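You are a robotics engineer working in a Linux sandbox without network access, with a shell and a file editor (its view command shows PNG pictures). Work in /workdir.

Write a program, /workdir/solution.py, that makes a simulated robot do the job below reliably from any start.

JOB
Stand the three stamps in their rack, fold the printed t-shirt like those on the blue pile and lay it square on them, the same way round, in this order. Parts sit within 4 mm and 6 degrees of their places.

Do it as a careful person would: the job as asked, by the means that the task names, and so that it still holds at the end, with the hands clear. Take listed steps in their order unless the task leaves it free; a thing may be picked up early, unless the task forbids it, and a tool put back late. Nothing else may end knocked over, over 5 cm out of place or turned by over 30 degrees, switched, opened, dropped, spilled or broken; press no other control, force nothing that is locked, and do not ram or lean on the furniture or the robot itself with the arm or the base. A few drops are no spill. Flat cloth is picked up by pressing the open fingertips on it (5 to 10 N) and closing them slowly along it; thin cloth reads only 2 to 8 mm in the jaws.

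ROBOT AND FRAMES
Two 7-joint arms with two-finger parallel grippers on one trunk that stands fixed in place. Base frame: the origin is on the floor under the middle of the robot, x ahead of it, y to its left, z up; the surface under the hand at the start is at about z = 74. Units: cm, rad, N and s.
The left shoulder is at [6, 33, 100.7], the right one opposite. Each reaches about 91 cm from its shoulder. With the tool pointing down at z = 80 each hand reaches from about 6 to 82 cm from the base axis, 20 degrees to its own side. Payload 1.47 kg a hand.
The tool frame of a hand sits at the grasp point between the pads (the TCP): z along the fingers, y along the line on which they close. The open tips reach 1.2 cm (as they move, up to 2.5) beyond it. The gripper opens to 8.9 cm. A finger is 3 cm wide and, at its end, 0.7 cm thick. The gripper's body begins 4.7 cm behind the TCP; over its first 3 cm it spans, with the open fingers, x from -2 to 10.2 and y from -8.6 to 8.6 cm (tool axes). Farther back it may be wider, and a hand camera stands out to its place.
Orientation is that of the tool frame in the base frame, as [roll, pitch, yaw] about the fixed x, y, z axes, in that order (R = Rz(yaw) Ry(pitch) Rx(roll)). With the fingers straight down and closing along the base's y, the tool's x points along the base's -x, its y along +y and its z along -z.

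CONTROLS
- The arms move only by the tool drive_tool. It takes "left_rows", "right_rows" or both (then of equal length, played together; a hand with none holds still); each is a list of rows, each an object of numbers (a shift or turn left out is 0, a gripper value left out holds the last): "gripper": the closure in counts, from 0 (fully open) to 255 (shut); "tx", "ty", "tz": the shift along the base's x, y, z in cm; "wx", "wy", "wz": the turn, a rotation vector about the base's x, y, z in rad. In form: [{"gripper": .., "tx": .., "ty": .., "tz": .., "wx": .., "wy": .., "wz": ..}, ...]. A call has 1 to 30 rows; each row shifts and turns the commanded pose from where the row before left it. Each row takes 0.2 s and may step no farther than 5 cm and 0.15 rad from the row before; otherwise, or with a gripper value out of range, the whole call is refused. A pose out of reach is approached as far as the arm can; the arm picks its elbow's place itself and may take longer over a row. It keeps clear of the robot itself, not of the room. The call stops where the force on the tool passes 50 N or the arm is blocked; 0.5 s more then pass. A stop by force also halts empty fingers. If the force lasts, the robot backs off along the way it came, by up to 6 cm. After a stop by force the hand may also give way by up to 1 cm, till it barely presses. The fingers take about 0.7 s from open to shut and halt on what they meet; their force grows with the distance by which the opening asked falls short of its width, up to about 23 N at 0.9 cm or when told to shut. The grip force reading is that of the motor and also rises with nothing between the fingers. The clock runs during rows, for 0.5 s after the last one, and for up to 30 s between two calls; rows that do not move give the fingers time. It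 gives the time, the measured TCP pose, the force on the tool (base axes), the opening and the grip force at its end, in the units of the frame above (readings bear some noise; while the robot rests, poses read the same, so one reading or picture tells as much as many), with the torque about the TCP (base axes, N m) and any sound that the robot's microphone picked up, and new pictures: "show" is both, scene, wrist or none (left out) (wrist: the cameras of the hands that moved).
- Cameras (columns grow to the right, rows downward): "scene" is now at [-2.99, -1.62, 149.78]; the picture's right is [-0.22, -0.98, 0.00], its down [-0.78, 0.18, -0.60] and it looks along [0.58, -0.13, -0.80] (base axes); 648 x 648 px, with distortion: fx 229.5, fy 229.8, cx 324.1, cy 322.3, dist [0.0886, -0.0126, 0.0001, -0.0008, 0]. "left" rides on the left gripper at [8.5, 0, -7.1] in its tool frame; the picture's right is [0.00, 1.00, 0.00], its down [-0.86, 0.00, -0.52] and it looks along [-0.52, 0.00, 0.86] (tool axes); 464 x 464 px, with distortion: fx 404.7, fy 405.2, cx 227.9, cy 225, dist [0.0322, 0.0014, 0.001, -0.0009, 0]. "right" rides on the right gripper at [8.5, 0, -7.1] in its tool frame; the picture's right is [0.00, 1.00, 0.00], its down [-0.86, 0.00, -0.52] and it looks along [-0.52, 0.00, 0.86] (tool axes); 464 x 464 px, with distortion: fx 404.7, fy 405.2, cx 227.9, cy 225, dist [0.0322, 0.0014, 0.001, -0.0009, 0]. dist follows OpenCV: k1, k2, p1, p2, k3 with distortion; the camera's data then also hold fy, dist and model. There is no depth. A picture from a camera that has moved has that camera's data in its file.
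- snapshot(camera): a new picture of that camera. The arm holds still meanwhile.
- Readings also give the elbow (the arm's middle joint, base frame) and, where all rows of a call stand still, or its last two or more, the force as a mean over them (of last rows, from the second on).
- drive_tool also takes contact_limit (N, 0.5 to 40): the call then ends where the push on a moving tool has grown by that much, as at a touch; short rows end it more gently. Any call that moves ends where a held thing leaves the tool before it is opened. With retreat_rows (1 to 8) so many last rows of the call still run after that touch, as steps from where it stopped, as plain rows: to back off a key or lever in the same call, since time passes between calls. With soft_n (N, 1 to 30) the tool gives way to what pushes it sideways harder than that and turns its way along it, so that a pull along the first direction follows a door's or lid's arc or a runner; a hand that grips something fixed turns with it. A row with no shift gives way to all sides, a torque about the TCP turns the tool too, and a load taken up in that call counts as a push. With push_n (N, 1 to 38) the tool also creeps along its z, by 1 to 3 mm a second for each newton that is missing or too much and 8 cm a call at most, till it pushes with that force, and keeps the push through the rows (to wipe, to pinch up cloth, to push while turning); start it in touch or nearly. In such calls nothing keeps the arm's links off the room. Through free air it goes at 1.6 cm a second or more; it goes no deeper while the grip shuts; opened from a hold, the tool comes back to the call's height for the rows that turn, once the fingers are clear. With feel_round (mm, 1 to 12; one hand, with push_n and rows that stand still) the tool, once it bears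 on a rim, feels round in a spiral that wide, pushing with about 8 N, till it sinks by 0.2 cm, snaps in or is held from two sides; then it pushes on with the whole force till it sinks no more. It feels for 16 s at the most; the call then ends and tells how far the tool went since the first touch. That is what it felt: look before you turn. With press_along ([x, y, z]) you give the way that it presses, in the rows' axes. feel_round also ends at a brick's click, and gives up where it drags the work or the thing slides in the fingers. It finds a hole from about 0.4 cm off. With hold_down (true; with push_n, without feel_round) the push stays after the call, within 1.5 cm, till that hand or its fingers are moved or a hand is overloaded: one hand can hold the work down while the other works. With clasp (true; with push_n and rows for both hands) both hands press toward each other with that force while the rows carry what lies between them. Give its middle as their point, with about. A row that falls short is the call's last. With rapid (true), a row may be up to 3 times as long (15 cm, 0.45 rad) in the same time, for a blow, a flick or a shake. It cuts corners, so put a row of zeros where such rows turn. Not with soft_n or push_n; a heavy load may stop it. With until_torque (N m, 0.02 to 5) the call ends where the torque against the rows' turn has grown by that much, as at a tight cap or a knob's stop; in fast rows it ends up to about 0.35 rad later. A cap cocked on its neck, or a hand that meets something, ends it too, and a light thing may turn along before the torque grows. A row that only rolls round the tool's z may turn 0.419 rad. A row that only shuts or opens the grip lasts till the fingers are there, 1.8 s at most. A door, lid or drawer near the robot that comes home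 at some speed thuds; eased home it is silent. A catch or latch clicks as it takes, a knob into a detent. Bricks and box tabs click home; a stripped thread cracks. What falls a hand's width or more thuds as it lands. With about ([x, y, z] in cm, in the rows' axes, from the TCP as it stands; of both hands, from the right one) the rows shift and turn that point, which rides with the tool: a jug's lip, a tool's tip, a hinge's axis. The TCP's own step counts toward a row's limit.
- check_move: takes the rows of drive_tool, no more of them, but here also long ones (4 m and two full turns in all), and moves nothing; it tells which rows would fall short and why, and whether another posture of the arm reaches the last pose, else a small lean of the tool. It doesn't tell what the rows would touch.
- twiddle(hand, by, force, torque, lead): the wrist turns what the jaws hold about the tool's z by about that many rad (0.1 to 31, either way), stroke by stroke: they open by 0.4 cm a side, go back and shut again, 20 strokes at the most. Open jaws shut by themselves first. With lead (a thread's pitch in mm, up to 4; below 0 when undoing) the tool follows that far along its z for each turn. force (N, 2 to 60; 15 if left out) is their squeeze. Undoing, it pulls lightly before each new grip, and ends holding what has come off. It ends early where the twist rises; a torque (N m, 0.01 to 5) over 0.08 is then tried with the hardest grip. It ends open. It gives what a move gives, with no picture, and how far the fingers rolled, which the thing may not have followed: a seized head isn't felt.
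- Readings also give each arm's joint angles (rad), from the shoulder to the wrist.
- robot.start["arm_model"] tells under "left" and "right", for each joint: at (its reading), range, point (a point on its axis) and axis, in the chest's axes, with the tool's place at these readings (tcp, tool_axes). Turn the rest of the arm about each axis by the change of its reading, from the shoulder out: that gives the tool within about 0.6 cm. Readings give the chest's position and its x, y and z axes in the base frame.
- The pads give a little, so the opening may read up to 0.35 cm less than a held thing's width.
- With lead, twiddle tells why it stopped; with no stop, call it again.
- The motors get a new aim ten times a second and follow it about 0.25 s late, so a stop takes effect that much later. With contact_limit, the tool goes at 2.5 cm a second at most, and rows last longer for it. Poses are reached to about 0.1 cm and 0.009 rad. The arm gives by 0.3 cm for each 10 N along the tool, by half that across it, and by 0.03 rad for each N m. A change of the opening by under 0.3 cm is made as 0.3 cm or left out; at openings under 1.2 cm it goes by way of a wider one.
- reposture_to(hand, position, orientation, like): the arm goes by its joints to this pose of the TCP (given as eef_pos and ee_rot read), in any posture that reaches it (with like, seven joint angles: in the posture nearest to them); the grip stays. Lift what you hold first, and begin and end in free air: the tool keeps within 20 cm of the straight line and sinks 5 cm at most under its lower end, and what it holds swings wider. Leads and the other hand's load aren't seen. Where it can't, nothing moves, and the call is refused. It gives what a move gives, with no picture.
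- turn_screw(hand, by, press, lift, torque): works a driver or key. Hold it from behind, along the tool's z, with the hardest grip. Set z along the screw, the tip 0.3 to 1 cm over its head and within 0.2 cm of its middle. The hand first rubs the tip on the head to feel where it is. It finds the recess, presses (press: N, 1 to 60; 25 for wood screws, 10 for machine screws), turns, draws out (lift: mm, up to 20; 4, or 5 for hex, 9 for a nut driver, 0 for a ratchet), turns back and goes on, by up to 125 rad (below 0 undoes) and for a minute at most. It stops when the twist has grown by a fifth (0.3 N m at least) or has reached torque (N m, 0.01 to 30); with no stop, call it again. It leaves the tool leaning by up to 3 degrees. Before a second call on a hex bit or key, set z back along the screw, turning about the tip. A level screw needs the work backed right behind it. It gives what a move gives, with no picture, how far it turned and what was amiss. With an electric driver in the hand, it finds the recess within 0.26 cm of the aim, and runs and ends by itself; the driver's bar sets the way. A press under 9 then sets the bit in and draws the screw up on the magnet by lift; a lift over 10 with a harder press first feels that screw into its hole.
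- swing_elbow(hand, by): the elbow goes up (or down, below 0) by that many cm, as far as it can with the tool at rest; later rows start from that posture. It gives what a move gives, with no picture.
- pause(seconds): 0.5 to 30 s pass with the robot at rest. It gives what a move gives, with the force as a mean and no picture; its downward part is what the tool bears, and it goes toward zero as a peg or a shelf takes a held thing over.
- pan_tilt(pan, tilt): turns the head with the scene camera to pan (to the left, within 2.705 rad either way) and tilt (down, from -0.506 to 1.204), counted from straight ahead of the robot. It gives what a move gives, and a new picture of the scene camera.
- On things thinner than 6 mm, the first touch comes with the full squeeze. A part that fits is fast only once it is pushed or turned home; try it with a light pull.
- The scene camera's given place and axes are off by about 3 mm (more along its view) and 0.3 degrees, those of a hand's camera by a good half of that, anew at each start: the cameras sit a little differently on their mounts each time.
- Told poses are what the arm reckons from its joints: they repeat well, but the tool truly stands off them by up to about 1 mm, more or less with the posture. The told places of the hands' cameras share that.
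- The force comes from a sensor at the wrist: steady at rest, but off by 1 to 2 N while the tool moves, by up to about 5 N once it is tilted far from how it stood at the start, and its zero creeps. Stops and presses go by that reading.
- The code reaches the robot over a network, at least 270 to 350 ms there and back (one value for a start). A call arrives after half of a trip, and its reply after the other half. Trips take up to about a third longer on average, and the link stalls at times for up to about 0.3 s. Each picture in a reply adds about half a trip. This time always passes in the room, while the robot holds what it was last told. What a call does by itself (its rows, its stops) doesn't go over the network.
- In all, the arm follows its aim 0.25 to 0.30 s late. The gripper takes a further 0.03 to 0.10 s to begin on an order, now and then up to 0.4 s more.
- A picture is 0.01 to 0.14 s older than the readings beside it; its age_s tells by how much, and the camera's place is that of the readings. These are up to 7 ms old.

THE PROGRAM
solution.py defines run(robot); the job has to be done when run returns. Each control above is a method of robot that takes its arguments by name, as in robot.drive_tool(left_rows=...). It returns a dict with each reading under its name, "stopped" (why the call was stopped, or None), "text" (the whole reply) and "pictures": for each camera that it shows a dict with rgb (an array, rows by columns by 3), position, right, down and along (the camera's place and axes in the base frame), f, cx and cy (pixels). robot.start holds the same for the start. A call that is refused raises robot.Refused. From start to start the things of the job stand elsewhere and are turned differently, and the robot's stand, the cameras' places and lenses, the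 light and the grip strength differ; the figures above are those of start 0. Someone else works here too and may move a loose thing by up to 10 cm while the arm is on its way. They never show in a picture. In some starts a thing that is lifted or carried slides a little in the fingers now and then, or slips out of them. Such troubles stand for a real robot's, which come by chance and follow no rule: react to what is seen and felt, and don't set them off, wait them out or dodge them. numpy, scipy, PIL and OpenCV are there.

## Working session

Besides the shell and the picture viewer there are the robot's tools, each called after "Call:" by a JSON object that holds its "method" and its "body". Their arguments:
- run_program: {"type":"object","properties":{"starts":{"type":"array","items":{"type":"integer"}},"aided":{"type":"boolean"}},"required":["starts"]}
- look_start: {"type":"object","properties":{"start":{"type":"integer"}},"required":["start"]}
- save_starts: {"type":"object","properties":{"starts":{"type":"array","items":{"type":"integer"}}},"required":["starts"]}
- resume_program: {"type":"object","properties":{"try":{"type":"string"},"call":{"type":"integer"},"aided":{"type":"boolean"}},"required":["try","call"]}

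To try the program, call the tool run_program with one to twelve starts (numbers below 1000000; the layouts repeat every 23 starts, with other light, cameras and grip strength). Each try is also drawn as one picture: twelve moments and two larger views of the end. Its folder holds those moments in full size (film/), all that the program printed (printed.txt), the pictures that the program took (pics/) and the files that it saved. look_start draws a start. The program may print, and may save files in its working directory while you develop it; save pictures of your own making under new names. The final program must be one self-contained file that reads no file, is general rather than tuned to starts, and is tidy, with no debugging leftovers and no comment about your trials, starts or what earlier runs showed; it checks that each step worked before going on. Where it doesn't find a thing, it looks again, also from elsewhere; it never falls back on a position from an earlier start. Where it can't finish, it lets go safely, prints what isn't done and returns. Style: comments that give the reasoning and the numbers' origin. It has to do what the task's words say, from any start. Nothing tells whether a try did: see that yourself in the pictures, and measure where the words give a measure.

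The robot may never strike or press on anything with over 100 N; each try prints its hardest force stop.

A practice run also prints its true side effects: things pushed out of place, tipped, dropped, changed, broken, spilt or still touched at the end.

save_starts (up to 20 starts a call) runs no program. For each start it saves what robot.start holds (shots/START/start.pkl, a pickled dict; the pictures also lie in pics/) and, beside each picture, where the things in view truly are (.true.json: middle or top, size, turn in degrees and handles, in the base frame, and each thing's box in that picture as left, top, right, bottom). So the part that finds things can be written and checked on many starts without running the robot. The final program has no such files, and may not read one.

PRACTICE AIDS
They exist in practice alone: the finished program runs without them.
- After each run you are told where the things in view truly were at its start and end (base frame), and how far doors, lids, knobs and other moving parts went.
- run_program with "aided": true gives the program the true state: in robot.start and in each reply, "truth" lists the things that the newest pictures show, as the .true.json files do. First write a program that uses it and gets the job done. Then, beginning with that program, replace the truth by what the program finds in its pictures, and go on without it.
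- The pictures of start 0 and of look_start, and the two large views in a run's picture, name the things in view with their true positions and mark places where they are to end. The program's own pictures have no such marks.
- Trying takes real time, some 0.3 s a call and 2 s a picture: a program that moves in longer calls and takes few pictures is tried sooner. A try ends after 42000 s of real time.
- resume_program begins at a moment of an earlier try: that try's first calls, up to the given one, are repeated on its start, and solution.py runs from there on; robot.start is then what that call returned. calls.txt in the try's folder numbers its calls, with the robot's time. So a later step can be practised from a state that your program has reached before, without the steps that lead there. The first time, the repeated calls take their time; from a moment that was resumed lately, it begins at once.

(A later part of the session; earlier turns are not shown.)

```bash
cd /workdir/dev; cp solution_v041.py ../solution.py
```

```text
(no output)
```

```bash
cd /workdir; ls; ls dev | head -100; ls runs | tail -30; cmp solution.py solution_v041.py dev/solution_v041.py 2>&1 | head
```

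```text
__pycache__
dev
pics
runs
shots
solution.py
start0
a.png
b.png
bres.sh
build.sh
c.png
cre.py
drag019.png
e1.py
e10.py
e2.py
e3.py
e4.py
e5.py
e5_v019.py
e5_v020.py
e6.py
e7.py
e8.py
e9.py
ev.py
final016.png
final017.png
final018.png
final020.png
final021.png
final022.png
final023.png
final024.png
final041.png
g1.py
harness.py
keep
land.py
layouts.pkl
lib0.py
m1.py
m2.py
mkres.py
mock.py
mockall.sh
neck.py
own.py
p1_base.py
p2_stamps.py
p2_v023.py
p3_see.py
p3_v016.py
p3_v024.py
p4_fold.py
p4_old.py
p4_v012.py
p4_v015.py
p4_v016.py
p4_v017.py
p4_v018.py
p4_v019.py
p4_v020.py
p4_v021.py
p4_v022.py
p4_v024.py
p5_run.py
pile.py
probe.py
res_data.py
sh2.py
sh3.py
sheet.py
sheet2.py
sheet3.py
side.py
sleeves.py
solution_v023.py
solution_v024.py
solution_v041.py
st.py
t1.py
t10.py
t11.py
t12.py
t13.py
t14.py
t15.py
t16.py
t17.py
t18.py
t19.py
t2.py
t3.py
t4.py
t5.py
t6.py
t7.py
t8.py
t9.py
track.py
trim019.png
util.py
v.py
vw.py
029_start114
030_start112
031_start119
032_start121
033_start114
034_start112
035_start119
036_start121
037_start114
038_start112
039_start119
040_start121
041_start123
041_start124
041_start125
041_start126
041_start127
041_start128
041_start129
041_start130
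041_start131
041_start132
041_start133
041_start134
042_start125
043_start125
044_start125
044_start126
045_start104
046_start125
cmp: invalid --ignore-initial value ‘dev/solution_v041.py’
cmp: Try 'cmp --help' for more information.
```

```bash
cd /workdir/dev; wc -l p1_base.py p2_stamps.py p3_see.py p4_fold.py p5_run.py; cat p1_base.py
```

```text
  436 p1_base.py
  550 p2_stamps.py
  120 p3_see.py
  597 p4_fold.py
   34 p5_run.py
 1737 total
"""Stand three stamps in their rack, then fold the t-shirt and lay it on its pile.

Lengths are in cm, angles in degrees and forces in N, all in the robot's base frame.
"""
from collections import namedtuple
from functools import cached_property, partial
from itertools import product

import cv2
import numpy as np
from scipy import ndimage
from scipy.interpolate import CubicHermiteSpline
from scipy.spatial.transform import Rotation

# ------------------------------------------------------------------------------ robot

HANDS = ("left", "right")
TABLE = 74.0
TABLE_WIDTH = 140.0
SHOULDER = {"left": np.array([6, 33, 100.7]), "right": np.array([6, -33, 100.7])}
MIRROR = {"left": -1, "right": 1}  # the arms' joints count in mirrored senses
FULL_OPENING = 8.9
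CAMERA_ON_TOOL = np.array([8.5, 0, -7.1])
CAMERA_SLANT = 31.0  # between a hand camera's view and the fingers

# From the arm model: the wrist's middle lies 24.7 cm behind the TCP and 7.6 cm off the
# tool's axis, and upper arm and forearm add up to 64.9 cm, of which 2 are kept in hand.
WRIST_BEHIND, WRIST_ASIDE, MAX_STRETCH = 24.7, 7.6, 62.9

# High and to the side, where a hand hides nothing on the table from the head camera.
PARKED = {"left": ((36, 36, 116), 90), "right": ((36, -48, 116), -90)}


class Trouble(Exception):
    """A step failed and could not be put right."""


class Mishap(Trouble):
    """A step was broken off, but may work after a fresh look."""


# One corner of a hand's path. The hand gets there in rows of at most `step` cm, while its
# fingers go to `opening` (None: they stay).
Waypoint = namedtuple("Waypoint", "pos rot opening step", defaults=(None, 4.5))


def spin(vector):
    """The rotation matrix of a rotation vector."""
    return Rotation.from_rotvec(vector, degrees=True).as_matrix()


def wrap(angle, period=360):
    """The angle of least size that equals `angle` up to whole periods."""
    return (angle + period / 2) % period - period / 2


def bearing(vector):
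    return np.degrees(np.arctan2(vector[1], vector[0]))


def flat(points):
    """Points as complex numbers x + iy, which makes turning many of them a product."""
    points = np.asarray(points, float)
    return points[..., 0] + 1j * points[..., 1]


def heading(yaw):
    return np.exp(1j * np.radians(yaw))


def tool(yaw, lean=0.0):
    """Fingers down, the camera looking towards `yaw`; `lean` swings the tips that way."""
    return spin([0, 0, yaw]) @ spin([0, -lean, 0]) @ np.diag([-1.0, 1.0, -1.0])


def tip_length(opening):
    """How far the tips reach beyond the TCP (the fingers swing on links as they shut)."""
    return np.interp(opening, [0, 4.4, 7.0, FULL_OPENING], [2.4, 2.35, 1.75, 1.2])


def tips_at(point, rot, opening=0.0, step=4.5):
    """The waypoint that brings the middle between the fingertips to `point`."""
    return Waypoint(np.asarray(point) - tip_length(opening) * rot[:, 2], rot, opening, step)


def raised(way, height, step=4.5):
    return way._replace(pos=way.pos + np.array([0, 0, height]), step=step)


def stretch(hand, way):
    """The least distance from shoulder to wrist that a pose needs."""
    arm = way.pos - WRIST_BEHIND * way.rot[:, 2] - SHOULDER[hand]
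    along = arm @ way.rot[:, 2]
    return np.hypot(along, np.linalg.norm(arm - along * way.rot[:, 2]) - WRIST_ASIDE)


def drawn_in(hand, way):
    """A waypoint in free air, moved level towards the shoulder until it is in easy reach."""
    inward = (SHOULDER[hand] - way.pos) * (1, 1, 0)
    excess = max(0.0, stretch(hand, way) - MAX_STRETCH + 1)
    return way._replace(pos=way.pos + 1.2 * excess * inward / np.linalg.norm(inward))


def wrist_roll(hand, way):
    """The last joint's angle with the elbow up. It ends at 175 either way, which is where
    the hand camera faces the shoulder."""
    yaw = bearing(way.rot[:, 1]) - 90
    return wrap(MIRROR[hand] * (bearing(way.pos - SHOULDER[hand]) - yaw) - 180)


class Place(namedtuple("Place", "x y z yaw")):
    """Where a thing stands: the origin of its own axes and its turn about the vertical."""

    @property
    def pos(self):
        return np.array(self[:3], float)

    def to_base(self, points):
        return np.asarray(points, float) @ spin([0, 0, self.yaw]).T + self.pos

    def to_own(self, points):
        return (np.asarray(points, float) - self.pos) @ spin([0, 0, self.yaw])

    def shifted(self, by):
        return Place(*(self.pos + by), self.yaw)

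    def at(self, x, y, z, turn=0.0):
        """The place at its own x and y, on the level z."""
        return Place(*self.to_base((x, y, 0))[:2], z, self.yaw + turn)


class Arms:
    """Moves the hands through waypoints and keeps the latest readings."""

    def __init__(self, robot):
        self.robot = robot
        self.reading = robot.start
        self.table_colour = {name: Picture(data).table_colour()
                             for name, data in robot.start["pictures"].items()}

    def pose(self, hand):
        rot = Rotation.from_euler("xyz", self.reading[hand + "_ee_rot"]).as_matrix()
        return Waypoint(np.array(self.reading[hand + "_eef_pos"]), rot)

    def opening(self, hand):
        return self.reading[hand + "_gripper_width"]

    def picture(self, camera):
        """The picture that came with the last move if it is unused, else a new one."""
        data = self.reading.get("pictures", {}).pop(camera, None)
        if data is None:
            data = self.robot.snapshot(camera=camera)["pictures"][camera]
        picture = Picture(data, self.table_colour[camera])
        if camera in HANDS:
            picture.hide_fingers(self.pose(camera), self.opening(camera))
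        return picture

    def rows(self, paths, split=True):
        """Rows that take each hand from where it is through its path, all in step."""
        rows = {hand + "_rows": [] for hand in paths}
        at = {hand: self.pose(hand) for hand in paths}
        for ways in zip(*paths.values()):
            legs, count = {}, 1
            for hand, way in zip(paths, ways):
                shift = way.pos - at[hand].pos
                turn = Rotation.from_matrix(way.rot @ at[hand].rot.T).as_rotvec()
                legs[hand], at[hand] = np.r_[shift, turn], way
                if split:  # a row may turn by 0.15 rad at most
                    need = max(np.linalg.norm(shift) / way.step, np.linalg.norm(turn) / 0.14)
                    count = max(count, int(np.ceil(need)))
            for hand, way in zip(paths, ways):
                row = dict(zip(("tx", "ty", "tz", "wx", "wy", "wz"),
                               (legs[hand] / count).tolist()))
                if way.opening is not None:
                    row["gripper"] = int(round(255 * (1 - way.opening / FULL_OPENING)))
                rows[hand + "_rows"] += [row] * count
        return rows

    def can_follow(self, paths):
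        reply = self.robot.check_move(**self.rows(paths, split=False))
        return "would fall short" not in reply["text"]

    def follow(self, paths, show=None, **options):
        """Drive along {hand: [waypoints]}. False if something stopped the move."""
        rows = self.rows(paths)
        count = len(next(iter(rows.values())))
        for first in range(0, count, 30):
            if show and first + 30 >= count:
                options["show"] = show
            part = {name: some[first:first + 30] for name, some in rows.items()}
            self.reading = self.robot.drive_tool(**part, **options)
            if self.reading["stopped"]:
                return False
        return True

    def move(self, hand, *ways, **options):
        return self.follow({hand: ways}, **options)

    def is_at(self, hand, way, within=0.6):
        now = self.pose(hand)
        turn = Rotation.from_matrix(way.rot @ now.rot.T).magnitude()
        return np.linalg.norm(way.pos - now.pos) < within and turn < 0.05

    def set_fingers(self, hands, opening, **options):
        self.follow({hand: [self.pose(hand)._replace(opening=opening)] * 2 for hand in hands},
                    **options)

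    def open_wide(self, hand):
        """Wide open, the fingers hide least from the hand's camera."""
        if self.opening(hand) < FULL_OPENING - 0.5:
            self.set_fingers([hand], FULL_OPENING)

    def swing(self, hand, way):
        """Go through free air by the joints, to the posture with the elbow up. That keeps
        the elbows off the wall and off each other, and the joints away from their ends.
        False if the pose is not reached."""
        like = [np.radians(MIRROR[hand] * bearing(way.pos - SHOULDER[hand])),
                0.3, 0.0, 1.7, 0.0, 1.2, np.radians(wrist_roll(hand, way))]
        try:
            self.reading = self.robot.reposture_to(
                hand=hand, position=[float(value) for value in way.pos],
                orientation=Rotation.from_matrix(way.rot).as_euler("xyz").tolist(),
                like=[float(angle) for angle in like])
        except self.robot.Refused:
            if not self.can_follow({hand: [way]}):
                return False
            self.move(hand, way)
        if way.opening is not None and abs(way.opening - self.opening(hand)) > 0.3:
            self.set_fingers([hand], way.opening)
        return self.is_at(hand, way)

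    def rise(self, hands, height):
        """Lift the hands to `height` over the table, where they are lower."""
        lacks = {hand: TABLE + height - self.pose(hand).pos[2] for hand in hands}
        paths = {hand: [raised(self.pose(hand), min(lack, 5)),
                        drawn_in(hand, raised(self.pose(hand), lack))]
                 for hand, lack in lacks.items() if lack > 1}
        if paths:
            self.follow(paths)

    def travel(self, hand, way):
        """A swing may sag by 5 cm, so it starts from a height where that hits nothing."""
        self.rise([hand], 16)
        if not self.swing(hand, way):
            raise Trouble(f"the {hand} hand cannot get to {np.round(way.pos)}")

    def park(self, hand):
        pos, yaw = PARKED[hand]
        way = Waypoint(np.array(pos, float), tool(yaw))
        if not self.is_at(hand, way):
            self.travel(hand, way)

    def withdraw(self):
        """Lower whatever is still held until it touches, let go of it, and park the hands."""
        holding = [hand for hand in HANDS
                   if self.reading[hand + "_gripper_force"] > 5 and self.opening(hand) > 0.15]
        if holding:
            down = max(self.pose(hand).pos[2] for hand in holding) - TABLE
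            self.follow({hand: [raised(self.pose(hand), -down, step=0.5)] for hand in holding},
                        contact_limit=4)
            self.set_fingers(holding, min(max(map(self.opening, holding)) + 2, FULL_OPENING))
        for hand in HANDS:
            self.park(hand)

    def look_down(self, hand, point, distance, yaw):
        """A hand picture of `point` from `distance` away: from straight above if the arm
        gets there, else from as little aslant towards the shoulder as it needs."""
        outward = bearing(point - SHOULDER[hand])
        for slant in range(0, 50, 5):
            tilt = spin(spin([0, 0, outward]) @ [0, -slant, 0])
            rot = tilt @ tool(yaw, -CAMERA_SLANT)
            way = Waypoint(point + distance * tilt[:, 2] - rot @ CAMERA_ON_TOOL, rot)
            if stretch(hand, way) < MAX_STRETCH - 1:
                break
        self.travel(hand, way)
        return self.picture(hand)


# ---------------------------------------------------------------------------- pictures

def box_corners(half_x, half_y, low, high):
    return np.array(list(product((-half_x, half_x), (-half_y, half_y), (low, high))), float)


def fill_hull(image, pixels, value=1):
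    """Paint the convex hull of some points, to a sixteenth of a pixel."""
    hull = cv2.convexHull(np.round(np.clip(pixels, -5000, 5000) * 16).astype(np.int32))
    cv2.fillConvexPoly(image, hull, value, shift=4)


def sample(image, pixels):
    """The image's values at (column, row) positions; 0 outside it."""
    return ndimage.map_coordinates(image, [pixels[..., 1], pixels[..., 0]], order=1)


class Picture:
    """A camera picture with its geometry.

    Colours are log ratios, taken against the bare table's in the same camera, so that
    neither shade nor colour cast matters. Against the table, wood is redder (red over green)
    by 0.2 to 0.3 and the cloth bluer (blue over red) by 0.75; the limits lie halfway.
    """

    def __init__(self, data, table_colour=(0.0, 0.0)):
        self.origin = np.array(data["position"], float)
        self.axes = np.array([data["right"], data["down"], data["along"]], float)
        self.focal = np.array([data["f"], data.get("fy", data["f"])])
        self.centre = np.array([data["cx"], data["cy"]])
        self.distortion = data.get("dist", np.zeros(5))
        rgb = np.asarray(data["rgb"], np.float32)
        self.light = np.log(rgb.mean(axis=2) + 4)
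        red, green, blue = cv2.split(np.log(cv2.GaussianBlur(rgb, (0, 0), 0.8) + 4))
        self.redness = red - green - table_colour[0]
        self.blueness = blue - red - table_colour[1]
        self.clear = np.ones(self.light.shape, np.float32)  # 0 where a finger is in the way

    def project(self, points):
        local = (np.asarray(points, float) - self.origin) @ self.axes.T
        depth = np.maximum(local[..., 2], 0.1)
        # The lens model bends back far outside the picture, so stop short of that.
        x, y = (np.clip(local[..., axis] / depth, -1.6, 1.6) for axis in (0, 1))
        k1, k2, p1, p2, k3 = self.distortion
        r2 = x * x + y * y
        gain = 1 + r2 * (k1 + r2 * (k2 + r2 * k3))
        bent = np.stack([x * gain + 2 * p1 * x * y + p2 * (r2 + 2 * x * x),
                         y * gain + 2 * p2 * x * y + p1 * (r2 + 2 * y * y)], axis=-1)
        return bent * self.focal + self.centre

    def onto_level(self, points, z):
        """Where the lines of sight through `points` meet the level z."""
        rays = np.asarray(points, float) - self.origin
        return self.origin + rays * (z - self.origin[2]) / rays[..., 2:]

    def hide_fingers(self, pose, opening):
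        """Mask each finger: 3 cm wide, 0.7 cm thick at its tip, thicker towards its links."""
        tip, inner = tip_length(opening), opening / 2 - 0.1
        sections = ((tip + 0.1, 1.4, 1.0), (tip - 1.2, 1.7, 1.6), (tip - 6.5, 2.0, 4.5))
        for side in (-1, 1):
            corners = [(x, side * y, z) for z, half, thick in sections
                       for x in (-half, half) for y in (inner, inner + thick)]
            fill_hull(self.clear, self.project(corners @ pose.rot.T + pose.pos), 0)

    @cached_property
    def slopes(self):
        """Slopes (across, down) of lightness and redness. The broad slopes are taken off,
        because shadows have soft edges and things sharp ones."""
        return [[ndimage.gaussian_filter(image, 1.1, order=order)
                 - ndimage.gaussian_filter(image, 4.0, order=order) for order in ((0, 1), (1, 0))]
                for image in (self.light, 2 * self.redness)]

    def edge_strength(self, pixels, along):
        """From 0 to 1, for edges in the directions `along`. It levels off at steps of more
        than about a fifth, so that no single strong edge rules a fit."""
        power = sum((sample(across, pixels) * along[:, 1] - sample(down, pixels) * along[:, 0]) ** 2
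                    for across, down in self.slopes)
        return power ** 0.75 / (power ** 0.75 + 0.045 ** 1.5)

    def table_colour(self):
        """Most of what is bright within the arms' reach is bare table."""
        plan = Plan(self, (65, -10, TABLE), 40, 1)
        light = plan.of(self.light)
        bright = plan.seen & (light > np.percentile(light[plan.seen], 90) - 0.3)
        return [np.median(plan.of(colour)[bright]) for colour in (self.redness, self.blueness)]


class Plan:
    """A picture redrawn as seen from above: a square of the level through `middle`, reaching
    `radius` to each side, with `scale` cells per cm. Columns run along x, rows along y."""

    def __init__(self, picture, middle, radius, scale):
        self.picture, self.scale = picture, scale
        self.corner = np.asarray(middle, float) - (radius, radius, 0)
        cells = np.arange(int(2 * radius * scale) + 1)
        self.points = self.to_base(np.stack(np.meshgrid(cells, cells), axis=-1))
        self.pixels = picture.project(self.points)
        self.seen = self.of(picture.clear) > 0.99

    def of(self, image):
        return sample(image, self.pixels)

    def to_base(self, cells):
        flat = np.asarray(cells, float) / self.scale
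        return self.corner + np.concatenate([flat, np.zeros_like(flat[..., :1])], axis=-1)

    def to_cells(self, points):
        """The cells behind `points`, as the camera sees them."""
        level = self.picture.onto_level(points, self.corner[2])
        return (level - self.corner)[..., :2] * self.scale

    def bare(self):
        """The table's own colour."""
        red, blue = (ndimage.median_filter(self.of(colour), 3)
                     for colour in (self.picture.redness, self.picture.blueness))
        return self.seen & (np.abs(red) < 0.05) & (np.abs(blue + 0.02) < 0.09)

    def wood(self):
        return self.seen & (self.of(self.picture.redness) > 0.12)

    def cloth(self):
        """The lit white arms are as blue as the cloth's blurred edge, but never fully blue."""
        blue = self.seen * self.of(self.picture.blueness)
        return (blue > 0.36) & ndimage.binary_dilation(blue > 0.55, iterations=self.scale + 1)

    def silhouette(self, place, shape):
        """The cells hidden by a thing. Its shape is a list of convex parts, given by corners."""
        image = np.zeros(self.seen.shape, np.uint8)
        for corners in shape:
            fill_hull(image, self.to_cells(place.to_base(corners)))
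        return image > 0

    def grown(self, mask, by):
        """The mask widened by `by` cm all round."""
        return ndimage.distance_transform_edt(~mask) <= by * self.scale


class Table(namedtuple("Table", "front right left")):
    """The table's edges: x of the front one, y of the two sides."""

    def holds(self, points):
        x, y = points[..., 0], points[..., 1]
        return (x > self.front) & (y > self.right) & (y < self.left)


def find_table(picture):
    plan = Plan(picture, (60, -15, TABLE), 100, 2)
    labels, _ = ndimage.label(ndimage.binary_opening(plan.bare(), iterations=2))
    ahead = labels[np.linalg.norm(plan.points[..., :2] - (60, -15), axis=-1) < 45]
    if not ahead.any():
        return None
    x, y, _ = plan.points[labels == np.bincount(ahead[ahead > 0]).argmax()].T
    # The top's front face has the same colour; seen from the head it adds about 1.3 cm.
    front = np.percentile(x[np.abs(y + 15) < 40], 0.3) + 1.3
    # The walls have much the table's colour. Only the front right corner shows against the
    # floor, so the left edge goes by the table's width.
    right = y[(x > front) & (x < front + 8)].min()
    return Table(front, right, right + TABLE_WIDTH)
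```

```bash
cd /workdir/dev; cat p2_stamps.py
```

```text
# ----------------------------------------------------------------------- seeing stamps

# Sizes as close hand pictures show them, as boxes (half x, half y, bottom, top) in each
# thing's own axes, whose origin is the middle of its underside.
STAMP_BLOCK = (2.3, 2.0, 0.0, 1.6)
STAMP_HANDLE = (1.0, 1.4, 1.6, 4.6)
STAMP_SHAPE = [box_corners(*STAMP_BLOCK), box_corners(*STAMP_HANDLE)]
# Its edges (half x, half y, height, corner): the block's are rounded by about 1.5 mm and the
# handle's by 4 mm, so they show a little inside the boxes.
STAMP_RINGS = ((2.25, 1.95, 0.03, 0.25), (2.26, 1.96, 1.55, 0.25), (0.92, 1.32, 4.45, 0.45))
RACK = (3.3, 9.6, 0.0, 2.0)
RACK_SHAPE = [box_corners(*RACK)]
POCKET = (2.4, 2.1, 0.0, 1.0)  # so a stamp has 1 mm of play on each side
POCKET_FLOORS = ((0, -6.2, 1.0), (0, 0, 1.0), (0, 6.2, 1.0))
RIM = TABLE + RACK[3]


def pockets_of(rack):
    return [Place(*floor, rack.yaw) for floor in rack.to_base(POCKET_FLOORS)]


def fallen_shape(turn, tilt):
    """A stamp that has fallen over, with its handle pointing along the place's x."""
    block, handle = ((corners - (0, 0, STAMP_BLOCK[3])) @ spin([0, 0, turn]) @ spin([0, -tilt, 0])
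                     for corners in STAMP_SHAPE)
    return [corners - (0, 0, block[:, 2].min()) for corners in (block, handle)]


def match_outline(plan, evidence, shape, near, within, turns=180):
    """Search turns and places up to `within` from `near` for where a wooden thing's outline
    fits best. `evidence` is 1 on wood, -1 off it and 0 where that is not known. Gives the
    place and the share of the thing's area that agrees, less any wood just around it."""
    best = (None, -1.0)
    allowed = np.linalg.norm(plan.points[..., :2] - near[:2], axis=-1) <= within
    centre = np.round((near - plan.corner)[:2] * plan.scale).astype(int)
    for yaw in range(0, turns, 5):
        inside = plan.silhouette(Place(*plan.to_base(centre)[:2], near[2], yaw), shape)
        around = plan.grown(inside, 1.0)
        left, top, width, height = cv2.boundingRect(around.astype(np.uint8))
        window = np.s_[top:top + height, left:left + width]
        anchor = (int(centre[0] - left), int(centre[1] - top))
        agrees, spills = (cv2.filter2D(image, -1, mask[window].astype(np.float32), anchor=anchor,
                                       borderType=cv2.BORDER_CONSTANT)
                          for image, mask in ((evidence, inside),
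                                              (np.maximum(evidence, 0), around & ~inside)))
        score = np.where(allowed, (agrees - spills) / inside.sum(), -1)
        cell = np.unravel_index(score.argmax(), score.shape)
        if score[cell] > best[1]:
            best = (Place(*plan.points[cell][:2], near[2], yaw), score[cell])
    return best


def evidence_of(mask, plan, table):
    """The floor is wooden too, so nothing is known where it is the background."""
    known = plan.seen & table.holds(plan.picture.onto_level(plan.points, TABLE))
    return (known * (2.0 * mask - 1)).astype(np.float32)


def wood_or_rubber(plan):
    """A fallen stamp may show its face: blue like the cloth, but small and next to wood."""
    wood, blue = plan.wood(), plan.seen & (plan.of(plan.picture.blueness) > 0.2)
    shirt = plan.grown(~plan.grown(plan.seen & ~blue, 2.5) & blue, 4)
    rubber = blue & ~shirt & plan.grown(wood, 4)
    return wood | ~plan.grown(~plan.grown(wood | rubber, 0.6), 0.6) & plan.grown(rubber, 1.5)


def ring(half_x, half_y, z, trim):
    """Edge marks every 1.5 mm along a level rectangle's sides, leaving out `trim` at each
    corner. A mark is two points close together, which give its place and direction."""
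    marks = []
    for side in (-1, 1):
        marks += [[(side * half_x, y, z), (side * half_x, y + 0.05, z)]
                  for y in np.arange(trim - half_y, half_y - trim, 0.15)]
        marks += [[(x, side * half_y, z), (x + 0.05, side * half_y, z)]
                  for x in np.arange(trim - half_x, half_x - trim, 0.15)]
    return np.array(marks)


def hidden_by(picture, points, place, box, margin):
    """Which points have the box, grown by `margin`, between them and the camera."""
    eye = place.to_own(picture.origin)
    rays = place.to_own(points) - eye
    corners = box_corners(*box)
    hits = (np.stack([corners[0] - margin, corners[-1] + margin])[:, None] - eye) / (rays + 1e-9)
    enters, leaves = hits.min(axis=0).max(axis=1), hits.max(axis=0).min(axis=1)
    return (enters < leaves) & (enters < 1)


def stamp_marks(picture, stamp):
    """The stamp's edges that the camera sees."""
    marks = stamp.to_base(np.concatenate([ring(*sizes) for sizes in STAMP_RINGS]))
    return marks[~hidden_by(picture, marks[:, 0], stamp, STAMP_BLOCK, -0.07)
                 & ~hidden_by(picture, marks[:, 0], stamp, STAMP_HANDLE, -0.2)]


def rack_marks(picture, rack, stamps=()):
    """The rack's edges that the camera sees: its top and foot, the pockets' rims and floors."""
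    marks = rack.to_base(np.concatenate([ring(*RACK[:2], z, 0.15) for z in RACK[2:]]))
    marks = [marks[~hidden_by(picture, marks[:, 0], rack, RACK, -0.01)]]
    for pocket in pockets_of(rack):
        floor, rim = (pocket.to_base(ring(*POCKET[:2], z, 0.15)) for z in POCKET[2:])
        at_rim = pocket.to_own(picture.onto_level(floor[:, 0], rim[0, 0, 2]))
        marks += [rim, floor[(np.abs(at_rim[:, :2]) < POCKET[:2]).all(axis=1)]]
    marks = np.concatenate(marks)
    for stamp, box in product(stamps, (STAMP_BLOCK, STAMP_HANDLE)):
        marks = marks[~hidden_by(picture, marks[:, 0], stamp, box, 0.25)]
    return marks


def fit_edges(picture, place, marks, slack, turn_slack=0.0):
    """Shift a thing by up to `slack` and turn it by up to `turn_slack` until its edge marks lie
    on the picture's edges. Gives the new place and the edges' mean strength there (0 to 1)."""
    marks = marks[sample(picture.clear, picture.project(marks[:, 0])) > 0.99]
    if len(marks) < 20:
        return place, 0.0
    along = np.diff(picture.project(marks), axis=1)[:, 0]
    along /= np.linalg.norm(along, axis=1, keepdims=True)
    own = place.to_own(marks[:, 0])
    # A first grid of 1.5 pixels cannot step over an edge; two finer ones follow.
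    step = 1.5 * np.linalg.norm(place.pos - picture.origin) / picture.focal[0]
    turn_step = np.degrees(step / np.abs(own[:, :2]).max())
    counts = int(np.ceil(slack / step)), int(np.ceil(turn_slack / turn_step))
    for _ in range(3):
        shifts, turns = (size * np.arange(-count, count + 1)
                         for size, count in zip((step, turn_step), counts))
        shifts = np.array(list(product(shifts, shifts, [0])))
        trials = []
        for turn in turns:
            turned = place._replace(yaw=place.yaw + turn)
            pixels = picture.project(turned.to_base(own) + shifts[:, None])
            strengths = picture.edge_strength(pixels, along).mean(axis=1)
            trials.append((strengths.max(), turned.shifted(shifts[strengths.argmax()])))
        strength, place = max(trials)
        step, turn_step, counts = step / 3, turn_step / 3, (2, 2 if turn_slack else 0)
    return place, strength


def fit_stamp(picture, stamp, slack, turn_slack=0.0):
    return fit_edges(picture, stamp, stamp_marks(picture, stamp), slack, turn_slack)


def spot_rack(picture, table, near, within):
    """The rack's rough place, or None."""
    plan = Plan(picture, (*near[:2], RIM), within + 14, 2 if within > 20 else 4)
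    rack, score = match_outline(plan, evidence_of(plan.wood(), plan, table), RACK_SHAPE,
                                np.array([*near[:2], TABLE]), within)
    return rack if score > 0.45 else None


def spot_loose_stamps(picture, table, rack, seated):
    """Rough places of stamp-sized pieces of wood outside the rack, the clearest first."""
    plan = Plan(picture, (60, 0, RIM), 65, 3)
    light = plan.of(picture.light)
    # The shirts' print is as red as wood, but much lighter than a stamp (0.9 under the table).
    wood = evidence_of(wood_or_rubber(plan), plan, table) > 0
    wood &= ndimage.gaussian_filter(light, 1) < np.median(light[plan.bare()]) - 0.45
    wood &= ~plan.grown(plan.silhouette(rack, RACK_SHAPE), 1.0)
    for pocket in seated:
        wood &= ~plan.grown(plan.silhouette(pocket, STAMP_SHAPE), 1.0)
    # Jars stand along the wall, beyond any reach with the fingers down.
    wood &= np.min([np.linalg.norm((plan.points - shoulder)[..., :2], axis=-1)
                    for shoulder in SHOULDER.values()], axis=0) < 84
    depth = ndimage.gaussian_filter(ndimage.distance_transform_edt(wood) / plan.scale, 1.0)
    spots = []
    while depth.max() > 1.1 and len(spots) < 5:  # a whole stamp is 2 cm deep
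        spots.append(plan.points[np.unravel_index(depth.argmax(), depth.shape)])
        depth[np.linalg.norm(plan.points - spots[-1], axis=-1) < 3.8] = 0
    return spots


def spot_stamp(picture, table, rack, near):
    """The place of the stamp at about `near` (None if there is none) and whether it stands."""
    plan, near = Plan(picture, (*near[:2], RIM), 10, 8), np.array([*near[:2], TABLE])
    evidence = evidence_of(wood_or_rubber(plan), plan, table)
    evidence *= ~plan.grown(plan.silhouette(rack, RACK_SHAPE), 0.3)
    stamp, outline = match_outline(plan, evidence, STAMP_SHAPE, near, 3.0)
    stamp, edges = max((fit_stamp(picture, stamp._replace(yaw=stamp.yaw + turn), 0.3, 6)
                        for turn in (0, 90)), key=lambda fit: fit[1])
    note('spot_stamp', stamp, outline, edges)  #DEV
    if outline > 0.4 and edges > 0.56:  # a fallen stamp shares half of those edges at most
        return stamp, True
    # It rests on one of the block's sides, or on an edge of the block and one of the handle.
    stamp, outline = max((match_outline(plan, evidence, fallen_shape(*lie), near, 3.0, 360)
                          for lie in ((0, 90), (0, 115), (90, 102))), key=lambda fit: fit[1])
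    note('fallen', stamp, outline)  #DEV
    return (stamp if outline > 0.35 else None), False


def spot_change(before, after):
    """The middle of a stamp-sized change on the rack between two (picture, rack) pairs, or None.
    Both were taken from the same place over the rack, so the hand's shadow cancels."""
    grid = np.stack(np.meshgrid(np.arange(-7, 7, 0.2), np.arange(-13, 13, 0.2), [3.0]), -1)[:, :, 0]
    change, seen = 0, 1
    for sign, (picture, rack) in zip((-1, 1), (before, after)):
        pixels = picture.project(rack.to_base(grid))
        change += sign * sample(picture.light, pixels)
        seen *= sample(picture.clear, pixels) > 0.99
    changed = seen * (np.abs(change - np.median(change)) > 0.15)
    share = ndimage.gaussian_filter(changed.astype(float), 7)  # 1.4 cm
    share *= (np.abs(grid[..., :2]) < RACK[:2]).all(axis=-1)
    middle = after[1].to_base(grid[np.unravel_index(share.argmax(), share.shape)])
    note('on rack', share.max(), middle)  #DEV
    return middle if share.max() > 0.62 else None  # a stamp fills 0.7 of that blur


def holds_stamp(picture, pocket):
    """A seated stamp shows its handle's top; the grain of an empty floor scores half that."""
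    top = pocket.to_base(ring(*STAMP_RINGS[-1]))
    strength = fit_edges(picture, pocket, top, 0.1)[1]
    note('handle', strength)  #DEV
    return strength > 0.34


# ---------------------------------------------------------------------- placing stamps

class StampJob:
    """Puts the stamps into the rack with the left hand, on whose side they stand."""

    HAND = "left"
    CARRY = 7.6  # a carried stamp's height: 2 cm over the handles of those in the rack

    def __init__(self, arms, table):
        self.arms, self.table = arms, table
        self.rack = None
        self.filled = []  # indices of the pockets that hold a stamp
        # A picture of the rack with only seated stamps on it, the rack's place and their number.
        self.tidy_view = None

    @property
    def seated(self):
        return [pockets_of(self.rack)[index] for index in self.filled]

    def run(self):
        """Each round looks at how things stand, and then does one thing about it."""
        in_vain = 0
        for rounds_left in range(14, -1, -1):  # a stamp that drops may take three more rounds
            stray = self.inspect_rack()
            if len(self.filled) == 3:
                return
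            if rounds_left == 0 or in_vain == 2:
                break
            if stray is not None and self.take_off_rack(stray):
                continue
            stamp, stands = self.find_stamp()
            if stands:
                self.transfer(stamp)
            elif stamp is not None:
                self.stand_up(stamp)
            else:
                in_vain += 1
        raise Trouble(f"only {len(self.filled)} of the stamps are in the rack")

    def overviews(self):
        """Pictures to search in: first the head's, then the hand's from several places."""
        self.arms.park(self.HAND)
        yield self.arms.picture("scene")
        for back, right in ((22, 35), (22, 55), (22, 18), (40, 35)):
            point = np.array([self.table.front + back, self.table.left - right, TABLE])
            yield self.look_at(point, 45)

    def look_at(self, point, distance, across=None):
        """`across` is the yaw of a thing whose y axis should run across the picture."""
        yaw = bearing(point - SHOULDER[self.HAND]) + 125  # keeps the wrist off its ends
        if across is not None:
            yaw += wrap(across - yaw, 180)
        return self.arms.look_down(self.HAND, point, distance, yaw)

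    def rack_guesses(self):
        if self.rack is not None:
            yield self.rack
        for picture in self.overviews():
            rack = spot_rack(picture, self.table, (60, 15), 50)
            if rack is not None:
                yield rack

    def inspect_rack(self):
        """Measure the rack from close above and check the stamps that were put in it. Gives the
        spot where one has dropped onto it, or None."""
        self.arms.open_wide(self.HAND)
        for guess in self.rack_guesses():
            picture = self.look_at(guess.pos, 30, across=guess.yaw)
            rack = spot_rack(picture, self.table, guess, 3.0)
            if rack is None:
                continue
            rack = rack._replace(yaw=guess.yaw + wrap(rack.yaw - guess.yaw, 180))
            stamps = [pockets_of(rack)[index] for index in self.filled]
            rack, fit = fit_edges(picture, rack, rack_marks(picture, rack, stamps), 0.7, 4)
            note('rack', rack, fit)  #DEV
            if fit > 0.4:
                self.rack = rack
                if self.tidy_view is None:
                    self.filled = list(range(3))
                sure = [index for index, pocket in zip(self.filled, self.seated)
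                        if holds_stamp(picture, pocket)]
                if self.tidy_view is None or len(sure) > self.tidy_view[2]:
                    self.tidy_view = picture, rack, len(sure)
                self.filled = sure
                return spot_change(self.tidy_view[:2], (picture, rack))
        raise Trouble("the rack was not found")

    def find_stamp(self):
        for overview in self.overviews():
            for spot in spot_loose_stamps(overview, self.table, self.rack, self.seated):
                stamp, stands = spot_stamp(self.look_at(spot, 27), self.table, self.rack, spot)
                if stamp is not None:
                    return stamp, stands
        return None, False

    @staticmethod
    def grip_on(stamp, turn, lean):
        """The hand's pose on a stamp's handle, the lowest corner of the tips 5 mm over the
        block. The fingers shut along the stamp's y at a `turn` of 0 or 180, else along x."""
        rot = tool(stamp.yaw + turn, lean)
        tips = 0.5 + 1.2 * abs(np.sin(np.radians(lean))) + STAMP_BLOCK[3]
        middle = stamp.pos + (0, 0, tips + 1.1 * np.cos(np.radians(lean)))
        return Waypoint(middle - (tip_length(0) - 1.1) * rot[:, 2], rot)

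    def choose_grip(self, stamp, pocket):
        """The grip that reaches both stamp and pocket with the least lean and turning. A far
        place is reached by leaning, and the stamp stays upright if both leans are the same."""
        options = []
        for turn, flip, lean in product(range(0, 360, 90), (0, 180), (0, -12, 12, -22, 20, -35)):
            ends = (self.grip_on(stamp, turn, lean), self.grip_on(pocket, turn + flip, lean))
            rolls = [wrist_roll(self.HAND, way) for way in ends]
            need = max(stretch(self.HAND, raised(way, height))
                       for way in ends for height in (0, self.CARRY))
            if need < MAX_STRETCH and max(np.abs(rolls)) < 150:
                cost = 5 * abs(lean) + abs(rolls[0] - rolls[1]) + 0.3 * max(np.abs(rolls))
                options.append((cost, turn, flip, lean))
        if not options:
            raise Trouble("a stamp or its pocket is out of reach")
        return min(options)[1:]

    def transfer(self, stamp):
        """One go at bringing a stamp to a pocket. The caller looks at what came of it."""
        # The farthest pocket first: a leaning hand then has no stamp beneath it.
        index = max((index for index in range(3) if index not in self.filled), key=lambda index:
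                    np.linalg.norm(pockets_of(self.rack)[index].pos - SHOULDER[self.HAND]))
        turn, flip, lean = self.choose_grip(stamp, pockets_of(self.rack)[index])
        note('grip', index, turn, flip, lean)  #DEV
        handle = 2 * STAMP_HANDLE[1 if turn % 180 == 0 else 0]
        held = self.pick(stamp, turn, lean, handle)
        if held and self.insert(held, index, turn + flip, lean):
            self.filled.append(index)
        elif held and held.is_held():
            self.set_down(self.grip_on(stamp, turn, lean))
        self.let_go()

    def let_go(self):
        opening = min(self.arms.opening(self.HAND) + 1.4, FULL_OPENING)
        now = self.arms.pose(self.HAND)._replace(opening=opening)
        self.arms.move(self.HAND, now, now, now, raised(now, 4, step=2), raised(now, 12))

    def seize(self, grip):
        """Come down on a fallen stamp with the fingers wide. True if they shut on something."""
        arms, opening = self.arms, 7.5
        arms.travel(self.HAND, drawn_in(self.HAND, raised(grip, 12)._replace(opening=opening)))
        if not arms.move(self.HAND, raised(grip, 6), grip, contact_limit=4):
            # The tips have landed on something, and would jam on it as they reach out in shutting.
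            room = tip_length(0) - tip_length(opening) + 0.2
            arms.move(self.HAND, raised(arms.pose(self.HAND), room))
        shut = arms.move(self.HAND, *[arms.pose(self.HAND)._replace(opening=width)
                                      for width in (6, 5, 4, 3, 0, 0)])
        return shut and 1.5 < arms.opening(self.HAND) < 2 * RACK[0] - 0.5

    def stand_up(self, stamp):
        """Take a fallen stamp by the sides of its block and tip it back by 80 degrees, from
        where it settles on its face. The camera lets the hand lean 25 degrees to its side."""
        middle = stamp.to_base((0, 0, 2.1))
        grip, tipped = (Waypoint(middle - 1.2 * rot[:, 2], rot)
                        for rot in (tool(stamp.yaw + 180, lean) for lean in (25, -55)))
        if abs(wrist_roll(self.HAND, grip)) > 140 or stretch(self.HAND, grip) > MAX_STRETCH:
            # The hand cannot get there, so this go only turns the stamp by a quarter.
            grip = Waypoint(middle + (0, 0, 1.2), tool(stamp.yaw))
            if abs(wrist_roll(self.HAND, grip)) > 90:
                grip = grip._replace(rot=tool(stamp.yaw + 180))
            tipped = grip._replace(
                rot=spin([0, 0, -90 * np.sign(wrist_roll(self.HAND, grip))]) @ grip.rot)
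        if self.seize(grip):
            self.set_down(tipped)
        self.let_go()

    def take_off_rack(self, spot):
        """Bring a stamp that has dropped onto the rack back to the table, however it lies. The
        fingers shut across the rack, clear of the stamps in it. False if they catch nothing."""
        grips = [tips_at((*spot[:2], RIM + 0.3 + abs(lean) / 50), tool(self.rack.yaw + turn, lean))
                 for turn, lean in product((-90, 90), (0, -15, 15, -30))]
        grip = min(grips, key=lambda way: (max(stretch(self.HAND, way), MAX_STRETCH),
                                           abs(wrist_roll(self.HAND, way)) > 90))
        grip = grip._replace(opening=None)
        caught = self.seize(grip)
        if caught:
            self.set_down(raised(grip, TABLE - RIM))
        self.let_go()
        return caught

    def pick(self, stamp, turn, lean, handle):
        """Shut the fingers on the handle. Gives the held stamp, or None if it is not there."""
        arms, opening = self.arms, handle + 1.8
        arms.travel(self.HAND, drawn_in(self.HAND, raised(self.grip_on(stamp, turn, lean), 11)))
        above = raised(self.grip_on(stamp, turn, lean), self.CARRY, step=1.5)
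        arms.move(self.HAND, above._replace(opening=opening), above, show="wrist")
        # The rack will be seen from this same height, so the camera's own error cancels.
        stamp, fit = fit_stamp(arms.picture(self.HAND), stamp, 0.6, 4)
        note('pick', stamp, fit)  #DEV
        if fit < 0.42:
            return None
        grip = self.grip_on(stamp, turn, lean)
        if not arms.move(self.HAND, raised(grip, 3.5), grip, contact_limit=5, show="wrist"):
            return None
        # Someone may have moved it meanwhile.
        if fit_stamp(arms.picture(self.HAND), stamp, 0.2)[1] < 0.35:
            return None
        arms.move(self.HAND, *[arms.pose(self.HAND)._replace(opening=width)
                               for width in (handle + 0.6, handle - 0.2, 0, 0)], show="wrist")
        if abs(arms.opening(self.HAND) - handle) > 0.35:
            return None
        # Shutting has moved the stamp to the middle between the fingers, and only that way.
        picture, across = arms.picture(self.HAND), grip.rot[:, 1]
        centred, _ = fit_stamp(picture, stamp, 0.5)
        held = HeldStamp(arms, self.HAND, picture,
                         stamp.shifted((centred.pos - stamp.pos) @ across * across))
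        note('held', held.offset, (centred.pos - stamp.pos) @ grip.rot, _)  #DEV
        return held

    def carry_to(self, goal):
        """Carry at a level by rows, turning the way round that the wrist allows."""
        start = self.arms.pose(self.HAND)
        turn = bearing(goal.rot[:, 1]) - bearing(start.rot[:, 1])
        by_wrist = MIRROR[self.HAND] * (wrist_roll(self.HAND, start) - wrist_roll(self.HAND, goal))
        turn = by_wrist + wrap(turn - by_wrist)
        lifted = raised(start, goal.pos[2] - start.pos[2], step=1.5)
        path = [Waypoint(lifted.pos + share * (goal.pos - lifted.pos),
                         spin([0, 0, share * turn]) @ start.rot, step=2.5)
                for share in (1 / 3, 2 / 3, 1)]
        if dev_drop(self, lifted, path): return False  #DEV
        return self.arms.move(self.HAND, lifted, *path, goal, goal, show="wrist")

    def insert(self, held, index, turn, lean):
        """Bring the held stamp down into a pocket. False if it is not seated."""
        arms = self.arms
        # Of the four corners to lead with, first those that the arm reaches best.
        corners = sorted(product((-1, 1), (-1, 1), [0]), key=lambda corner: stretch(
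            self.HAND, self.way_in(self.grip_on(pockets_of(self.rack)[index], turn, lean),
                                   pockets_of(self.rack)[index], corner)[0]))
        for corner in corners[:2]:
            pockets = pockets_of(self.rack)
            above = self.grip_on(pockets[index]._replace(z=TABLE + self.CARRY), turn, lean)
            arrived = self.carry_to(above)
            picture = arms.picture(self.HAND)
            if not arrived or not held.is_held() or abs(held.slid_by(picture)) > 0.15:
                return False
            marks = rack_marks(picture, self.rack, [held.place()] + self.seated)
            marks = marks[np.linalg.norm(marks[:, 0] - pockets[index].pos, axis=1) < 8]
            pocket, fit = fit_edges(picture, pockets[index], marks, 0.8)
            note('pocket', pocket.pos - pockets[index].pos, fit)  #DEV
            if fit < 0.42:
                return False
            arms.move(self.HAND, *self.way_in(held.pose_for(pocket), pocket, corner),
                      contact_limit=6, show="wrist")
            if not held.is_held():
                return False
            height = held.place().z - held.slid_by(arms.picture(self.HAND)) - pocket.z
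            note('down', height, corner)  #DEV
            if abs(height) < 0.35:
                return True
        return False

    @staticmethod
    def way_in(seated, pocket, corner):
        """The hand's path to its pose `seated`. The play is no more than the arm's own error,
        so the stamp goes in corner first: tilted, it dips that corner in well clear of the
        walls, slides it into the pocket's corner, comes upright about it and sinks."""
        pivot = pocket.to_base(np.multiply(corner, STAMP_BLOCK[:3]))
        axis = np.cross((0, 0, 1), spin([0, 0, pocket.yaw]) @ corner)

        def way(slope, from_walls, depth, step):
            turn = spin(slope * axis)
            target = pocket.to_base(np.multiply(corner, np.subtract(POCKET[:3], from_walls))
                                    + (0, 0, POCKET[3] - depth))
            return Waypoint(target + turn @ (seated.pos - pivot), turn @ seated.rot, step=step)

        # With a slope of 9 degrees and that corner 3.5 mm deep, the other corners stay 2.5 mm
        # over the rim. Each waypoint comes twice, as the arm would cut the corners otherwise.
        ways = (way(9, 0.55, -0.5, 1.5), way(9, 0.55, 0.35, 0.4), way(9, -0.05, 0.35, 0.3),
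                way(0, -0.03, 0.35, 0.25), way(0, 0.02, 1.4, 0.25))
        return [way for way in ways for _ in range(2)]

    def set_down(self, wish):
        """Lower the held stamp until it touches, with the hand's pose as near to `wish` as bare
        table and the arm allow. A leaning hand needs room under its body too."""
        plan = Plan(self.arms.picture("scene"), (*wish.pos[:2], TABLE), 35, 1)
        bare = plan.bare() & self.table.holds(plan.points)
        low = ~plan.grown(~ndimage.binary_closing(bare | plan.cloth()), 5) * 1.0
        options = [(np.inf, wish)]
        for spot, turn in product(plan.points[~plan.grown(~bare, 5)][::3], range(-180, 180, 30)):
            way = Waypoint(np.array([*spot[:2], wish.pos[2]]), spin([0, 0, turn]) @ wish.rot)
            body = spot - np.outer((7, 14), way.rot[:, 2] * (1, 1, 0))
            # Under 25 cm of stretch the elbow is bent as far as it goes.
            if (25 < stretch(self.HAND, way) < MAX_STRETCH - 2
                    and abs(wrist_roll(self.HAND, way)) < 120
                    and sample(low, plan.to_cells(body)).all()):
                options.append((np.linalg.norm(way.pos - wish.pos) + 0.1 * abs(turn), way))
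        way = min(options, key=lambda option: option[0])[1]
        self.carry_to(raised(way, self.CARRY))
        self.arms.move(self.HAND, raised(way, -0.5, step=0.4), contact_limit=4)


class HeldStamp:
    """A stamp that rides with the hand."""

    def __init__(self, arms, hand, picture, stamp):
        self.arms, self.hand = arms, hand
        pose = arms.pose(hand)
        self.opening = arms.opening(hand)
        self.offset = (stamp.pos - pose.pos) @ pose.rot
        # The flat pads have squared the stamp to the fingers.
        self.turn = 90 * round((stamp.yaw - bearing(pose.rot[:, 1])) / 90)
        shape = np.zeros(picture.light.shape, np.uint8)
        fill_hull(shape, picture.project(stamp.to_base(STAMP_SHAPE[1])))
        shape = (ndimage.binary_dilation(shape, iterations=5)
                 & ndimage.binary_erosion(picture.clear, iterations=4))
        self.pixels = np.argwhere(shape)[:, ::-1].astype(float)
        self.edges = self.level_edges(picture, 0)

    def level_edges(self, picture, rows):
        return picture.edge_strength(self.pixels + (0, rows), np.array([[1.0, 0.0]]))

    def slid_by(self, picture):
        """How far the stamp has slid down. The camera rides with the hand, so the stamp's edges
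        stay put unless it does; a centimetre moves the handle's up by about 25 rows."""
        shift = max(range(-60, 2), key=lambda rows:
                    np.corrcoef(self.edges, self.level_edges(picture, rows))[0, 1])
        note('slid', shift)  #DEV
        return -shift / 25

    def is_held(self):
        return abs(self.arms.opening(self.hand) - self.opening) < 0.4

    def place(self):
        pose = self.arms.pose(self.hand)
        return Place(*(pose.pos + pose.rot @ self.offset), bearing(pose.rot[:, 1]) + self.turn)

    def pose_for(self, goal):
        """The hand's pose that has the stamp at `goal`, or half a turn from it."""
        pose, now = self.arms.pose(self.hand), self.place()
        turn = spin([0, 0, wrap(goal.yaw - now.yaw, 180)])
        return Waypoint(goal.pos + turn @ (pose.pos - now.pos), turn @ pose.rot)
```

```bash
cd /workdir; cmp solution.py dev/solution_v041.py && echo same; cat dev/probe.py; cat runs/041_start125/printed.txt; sed -n 1,60p runs/041_start125/calls.txt | cut -c1-220; ls runs/041_start125 runs/046_start125
```

```text
same
def run(robot):
    r = robot.start
    print({k: r.get(k) for k in ("t", "stopped", "left_eef_pos", "left_wrist_force", "left_gripper_width")})
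The three stamps stand in their rack.
The t-shirt lies on the pile, with its edges up to 0.8 cm and its size 1.0 cm beyond the pile's, and its print 1.8 cm off theirs.
1 2.6 s reposture_to
2 4.7 s reposture_to
3 6.1 s pan_tilt
4 6.6 s snapshot
5 9.1 s reposture_to
6 9.4 s snapshot
7 12.3 s reposture_to
8 12.8 s snapshot
9 15.1 s reposture_to
10 15.4 s snapshot
11 19.6 s reposture_to
12 21.2 s drive_tool
13 25.3 s drive_tool
14 27.7 s drive_tool
15 31.8 s drive_tool
16 34.3 s drive_tool
17 36.1 s drive_tool
18 39.4 s reposture_to
19 39.8 s snapshot
20 43.8 s reposture_to
21 45.2 s drive_tool
22 50.8 s drive_tool
23 53.4 s drive_tool
24 53.8 s snapshot
25 57.3 s drive_tool
26 61.9 s drive_tool
27 64.9 s drive_tool
28 66.5 s drive_tool
29 70.0 s reposture_to
30 70.3 s snapshot
31 73.3 s reposture_to
32 73.6 s snapshot
33 75.9 s reposture_to
34 76.2 s snapshot
35 79.5 s reposture_to
36 81.1 s drive_tool
37 85.3 s drive_tool
38 87.3 s drive_tool
39 91.1 s drive_tool
40 98.3 s drive_tool
41 101.2 s drive_tool
42 102.8 s drive_tool
43 106.2 s reposture_to
44 106.5 s snapshot
45 109.2 s reposture_to
46 109.6 s snapshot
47 111.7 s reposture_to
48 112.0 s snapshot
49 114.2 s reposture_to
50 115.8 s drive_tool
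51 119.9 s drive_tool
52 122.3 s drive_tool
53 127.9 s drive_tool
54 135.0 s drive_tool
55 137.6 s drive_tool
56 139.3 s drive_tool
57 142.5 s reposture_to
58 142.8 s snapshot
59 145.4 s reposture_to
60 145.7 s snapshot
runs/041_start125:
calls.txt
film
film.png
pics
printed.txt
solution.py

runs/046_start125:
calls.txt
film
film.png
pics
printed.txt
solution.py
```

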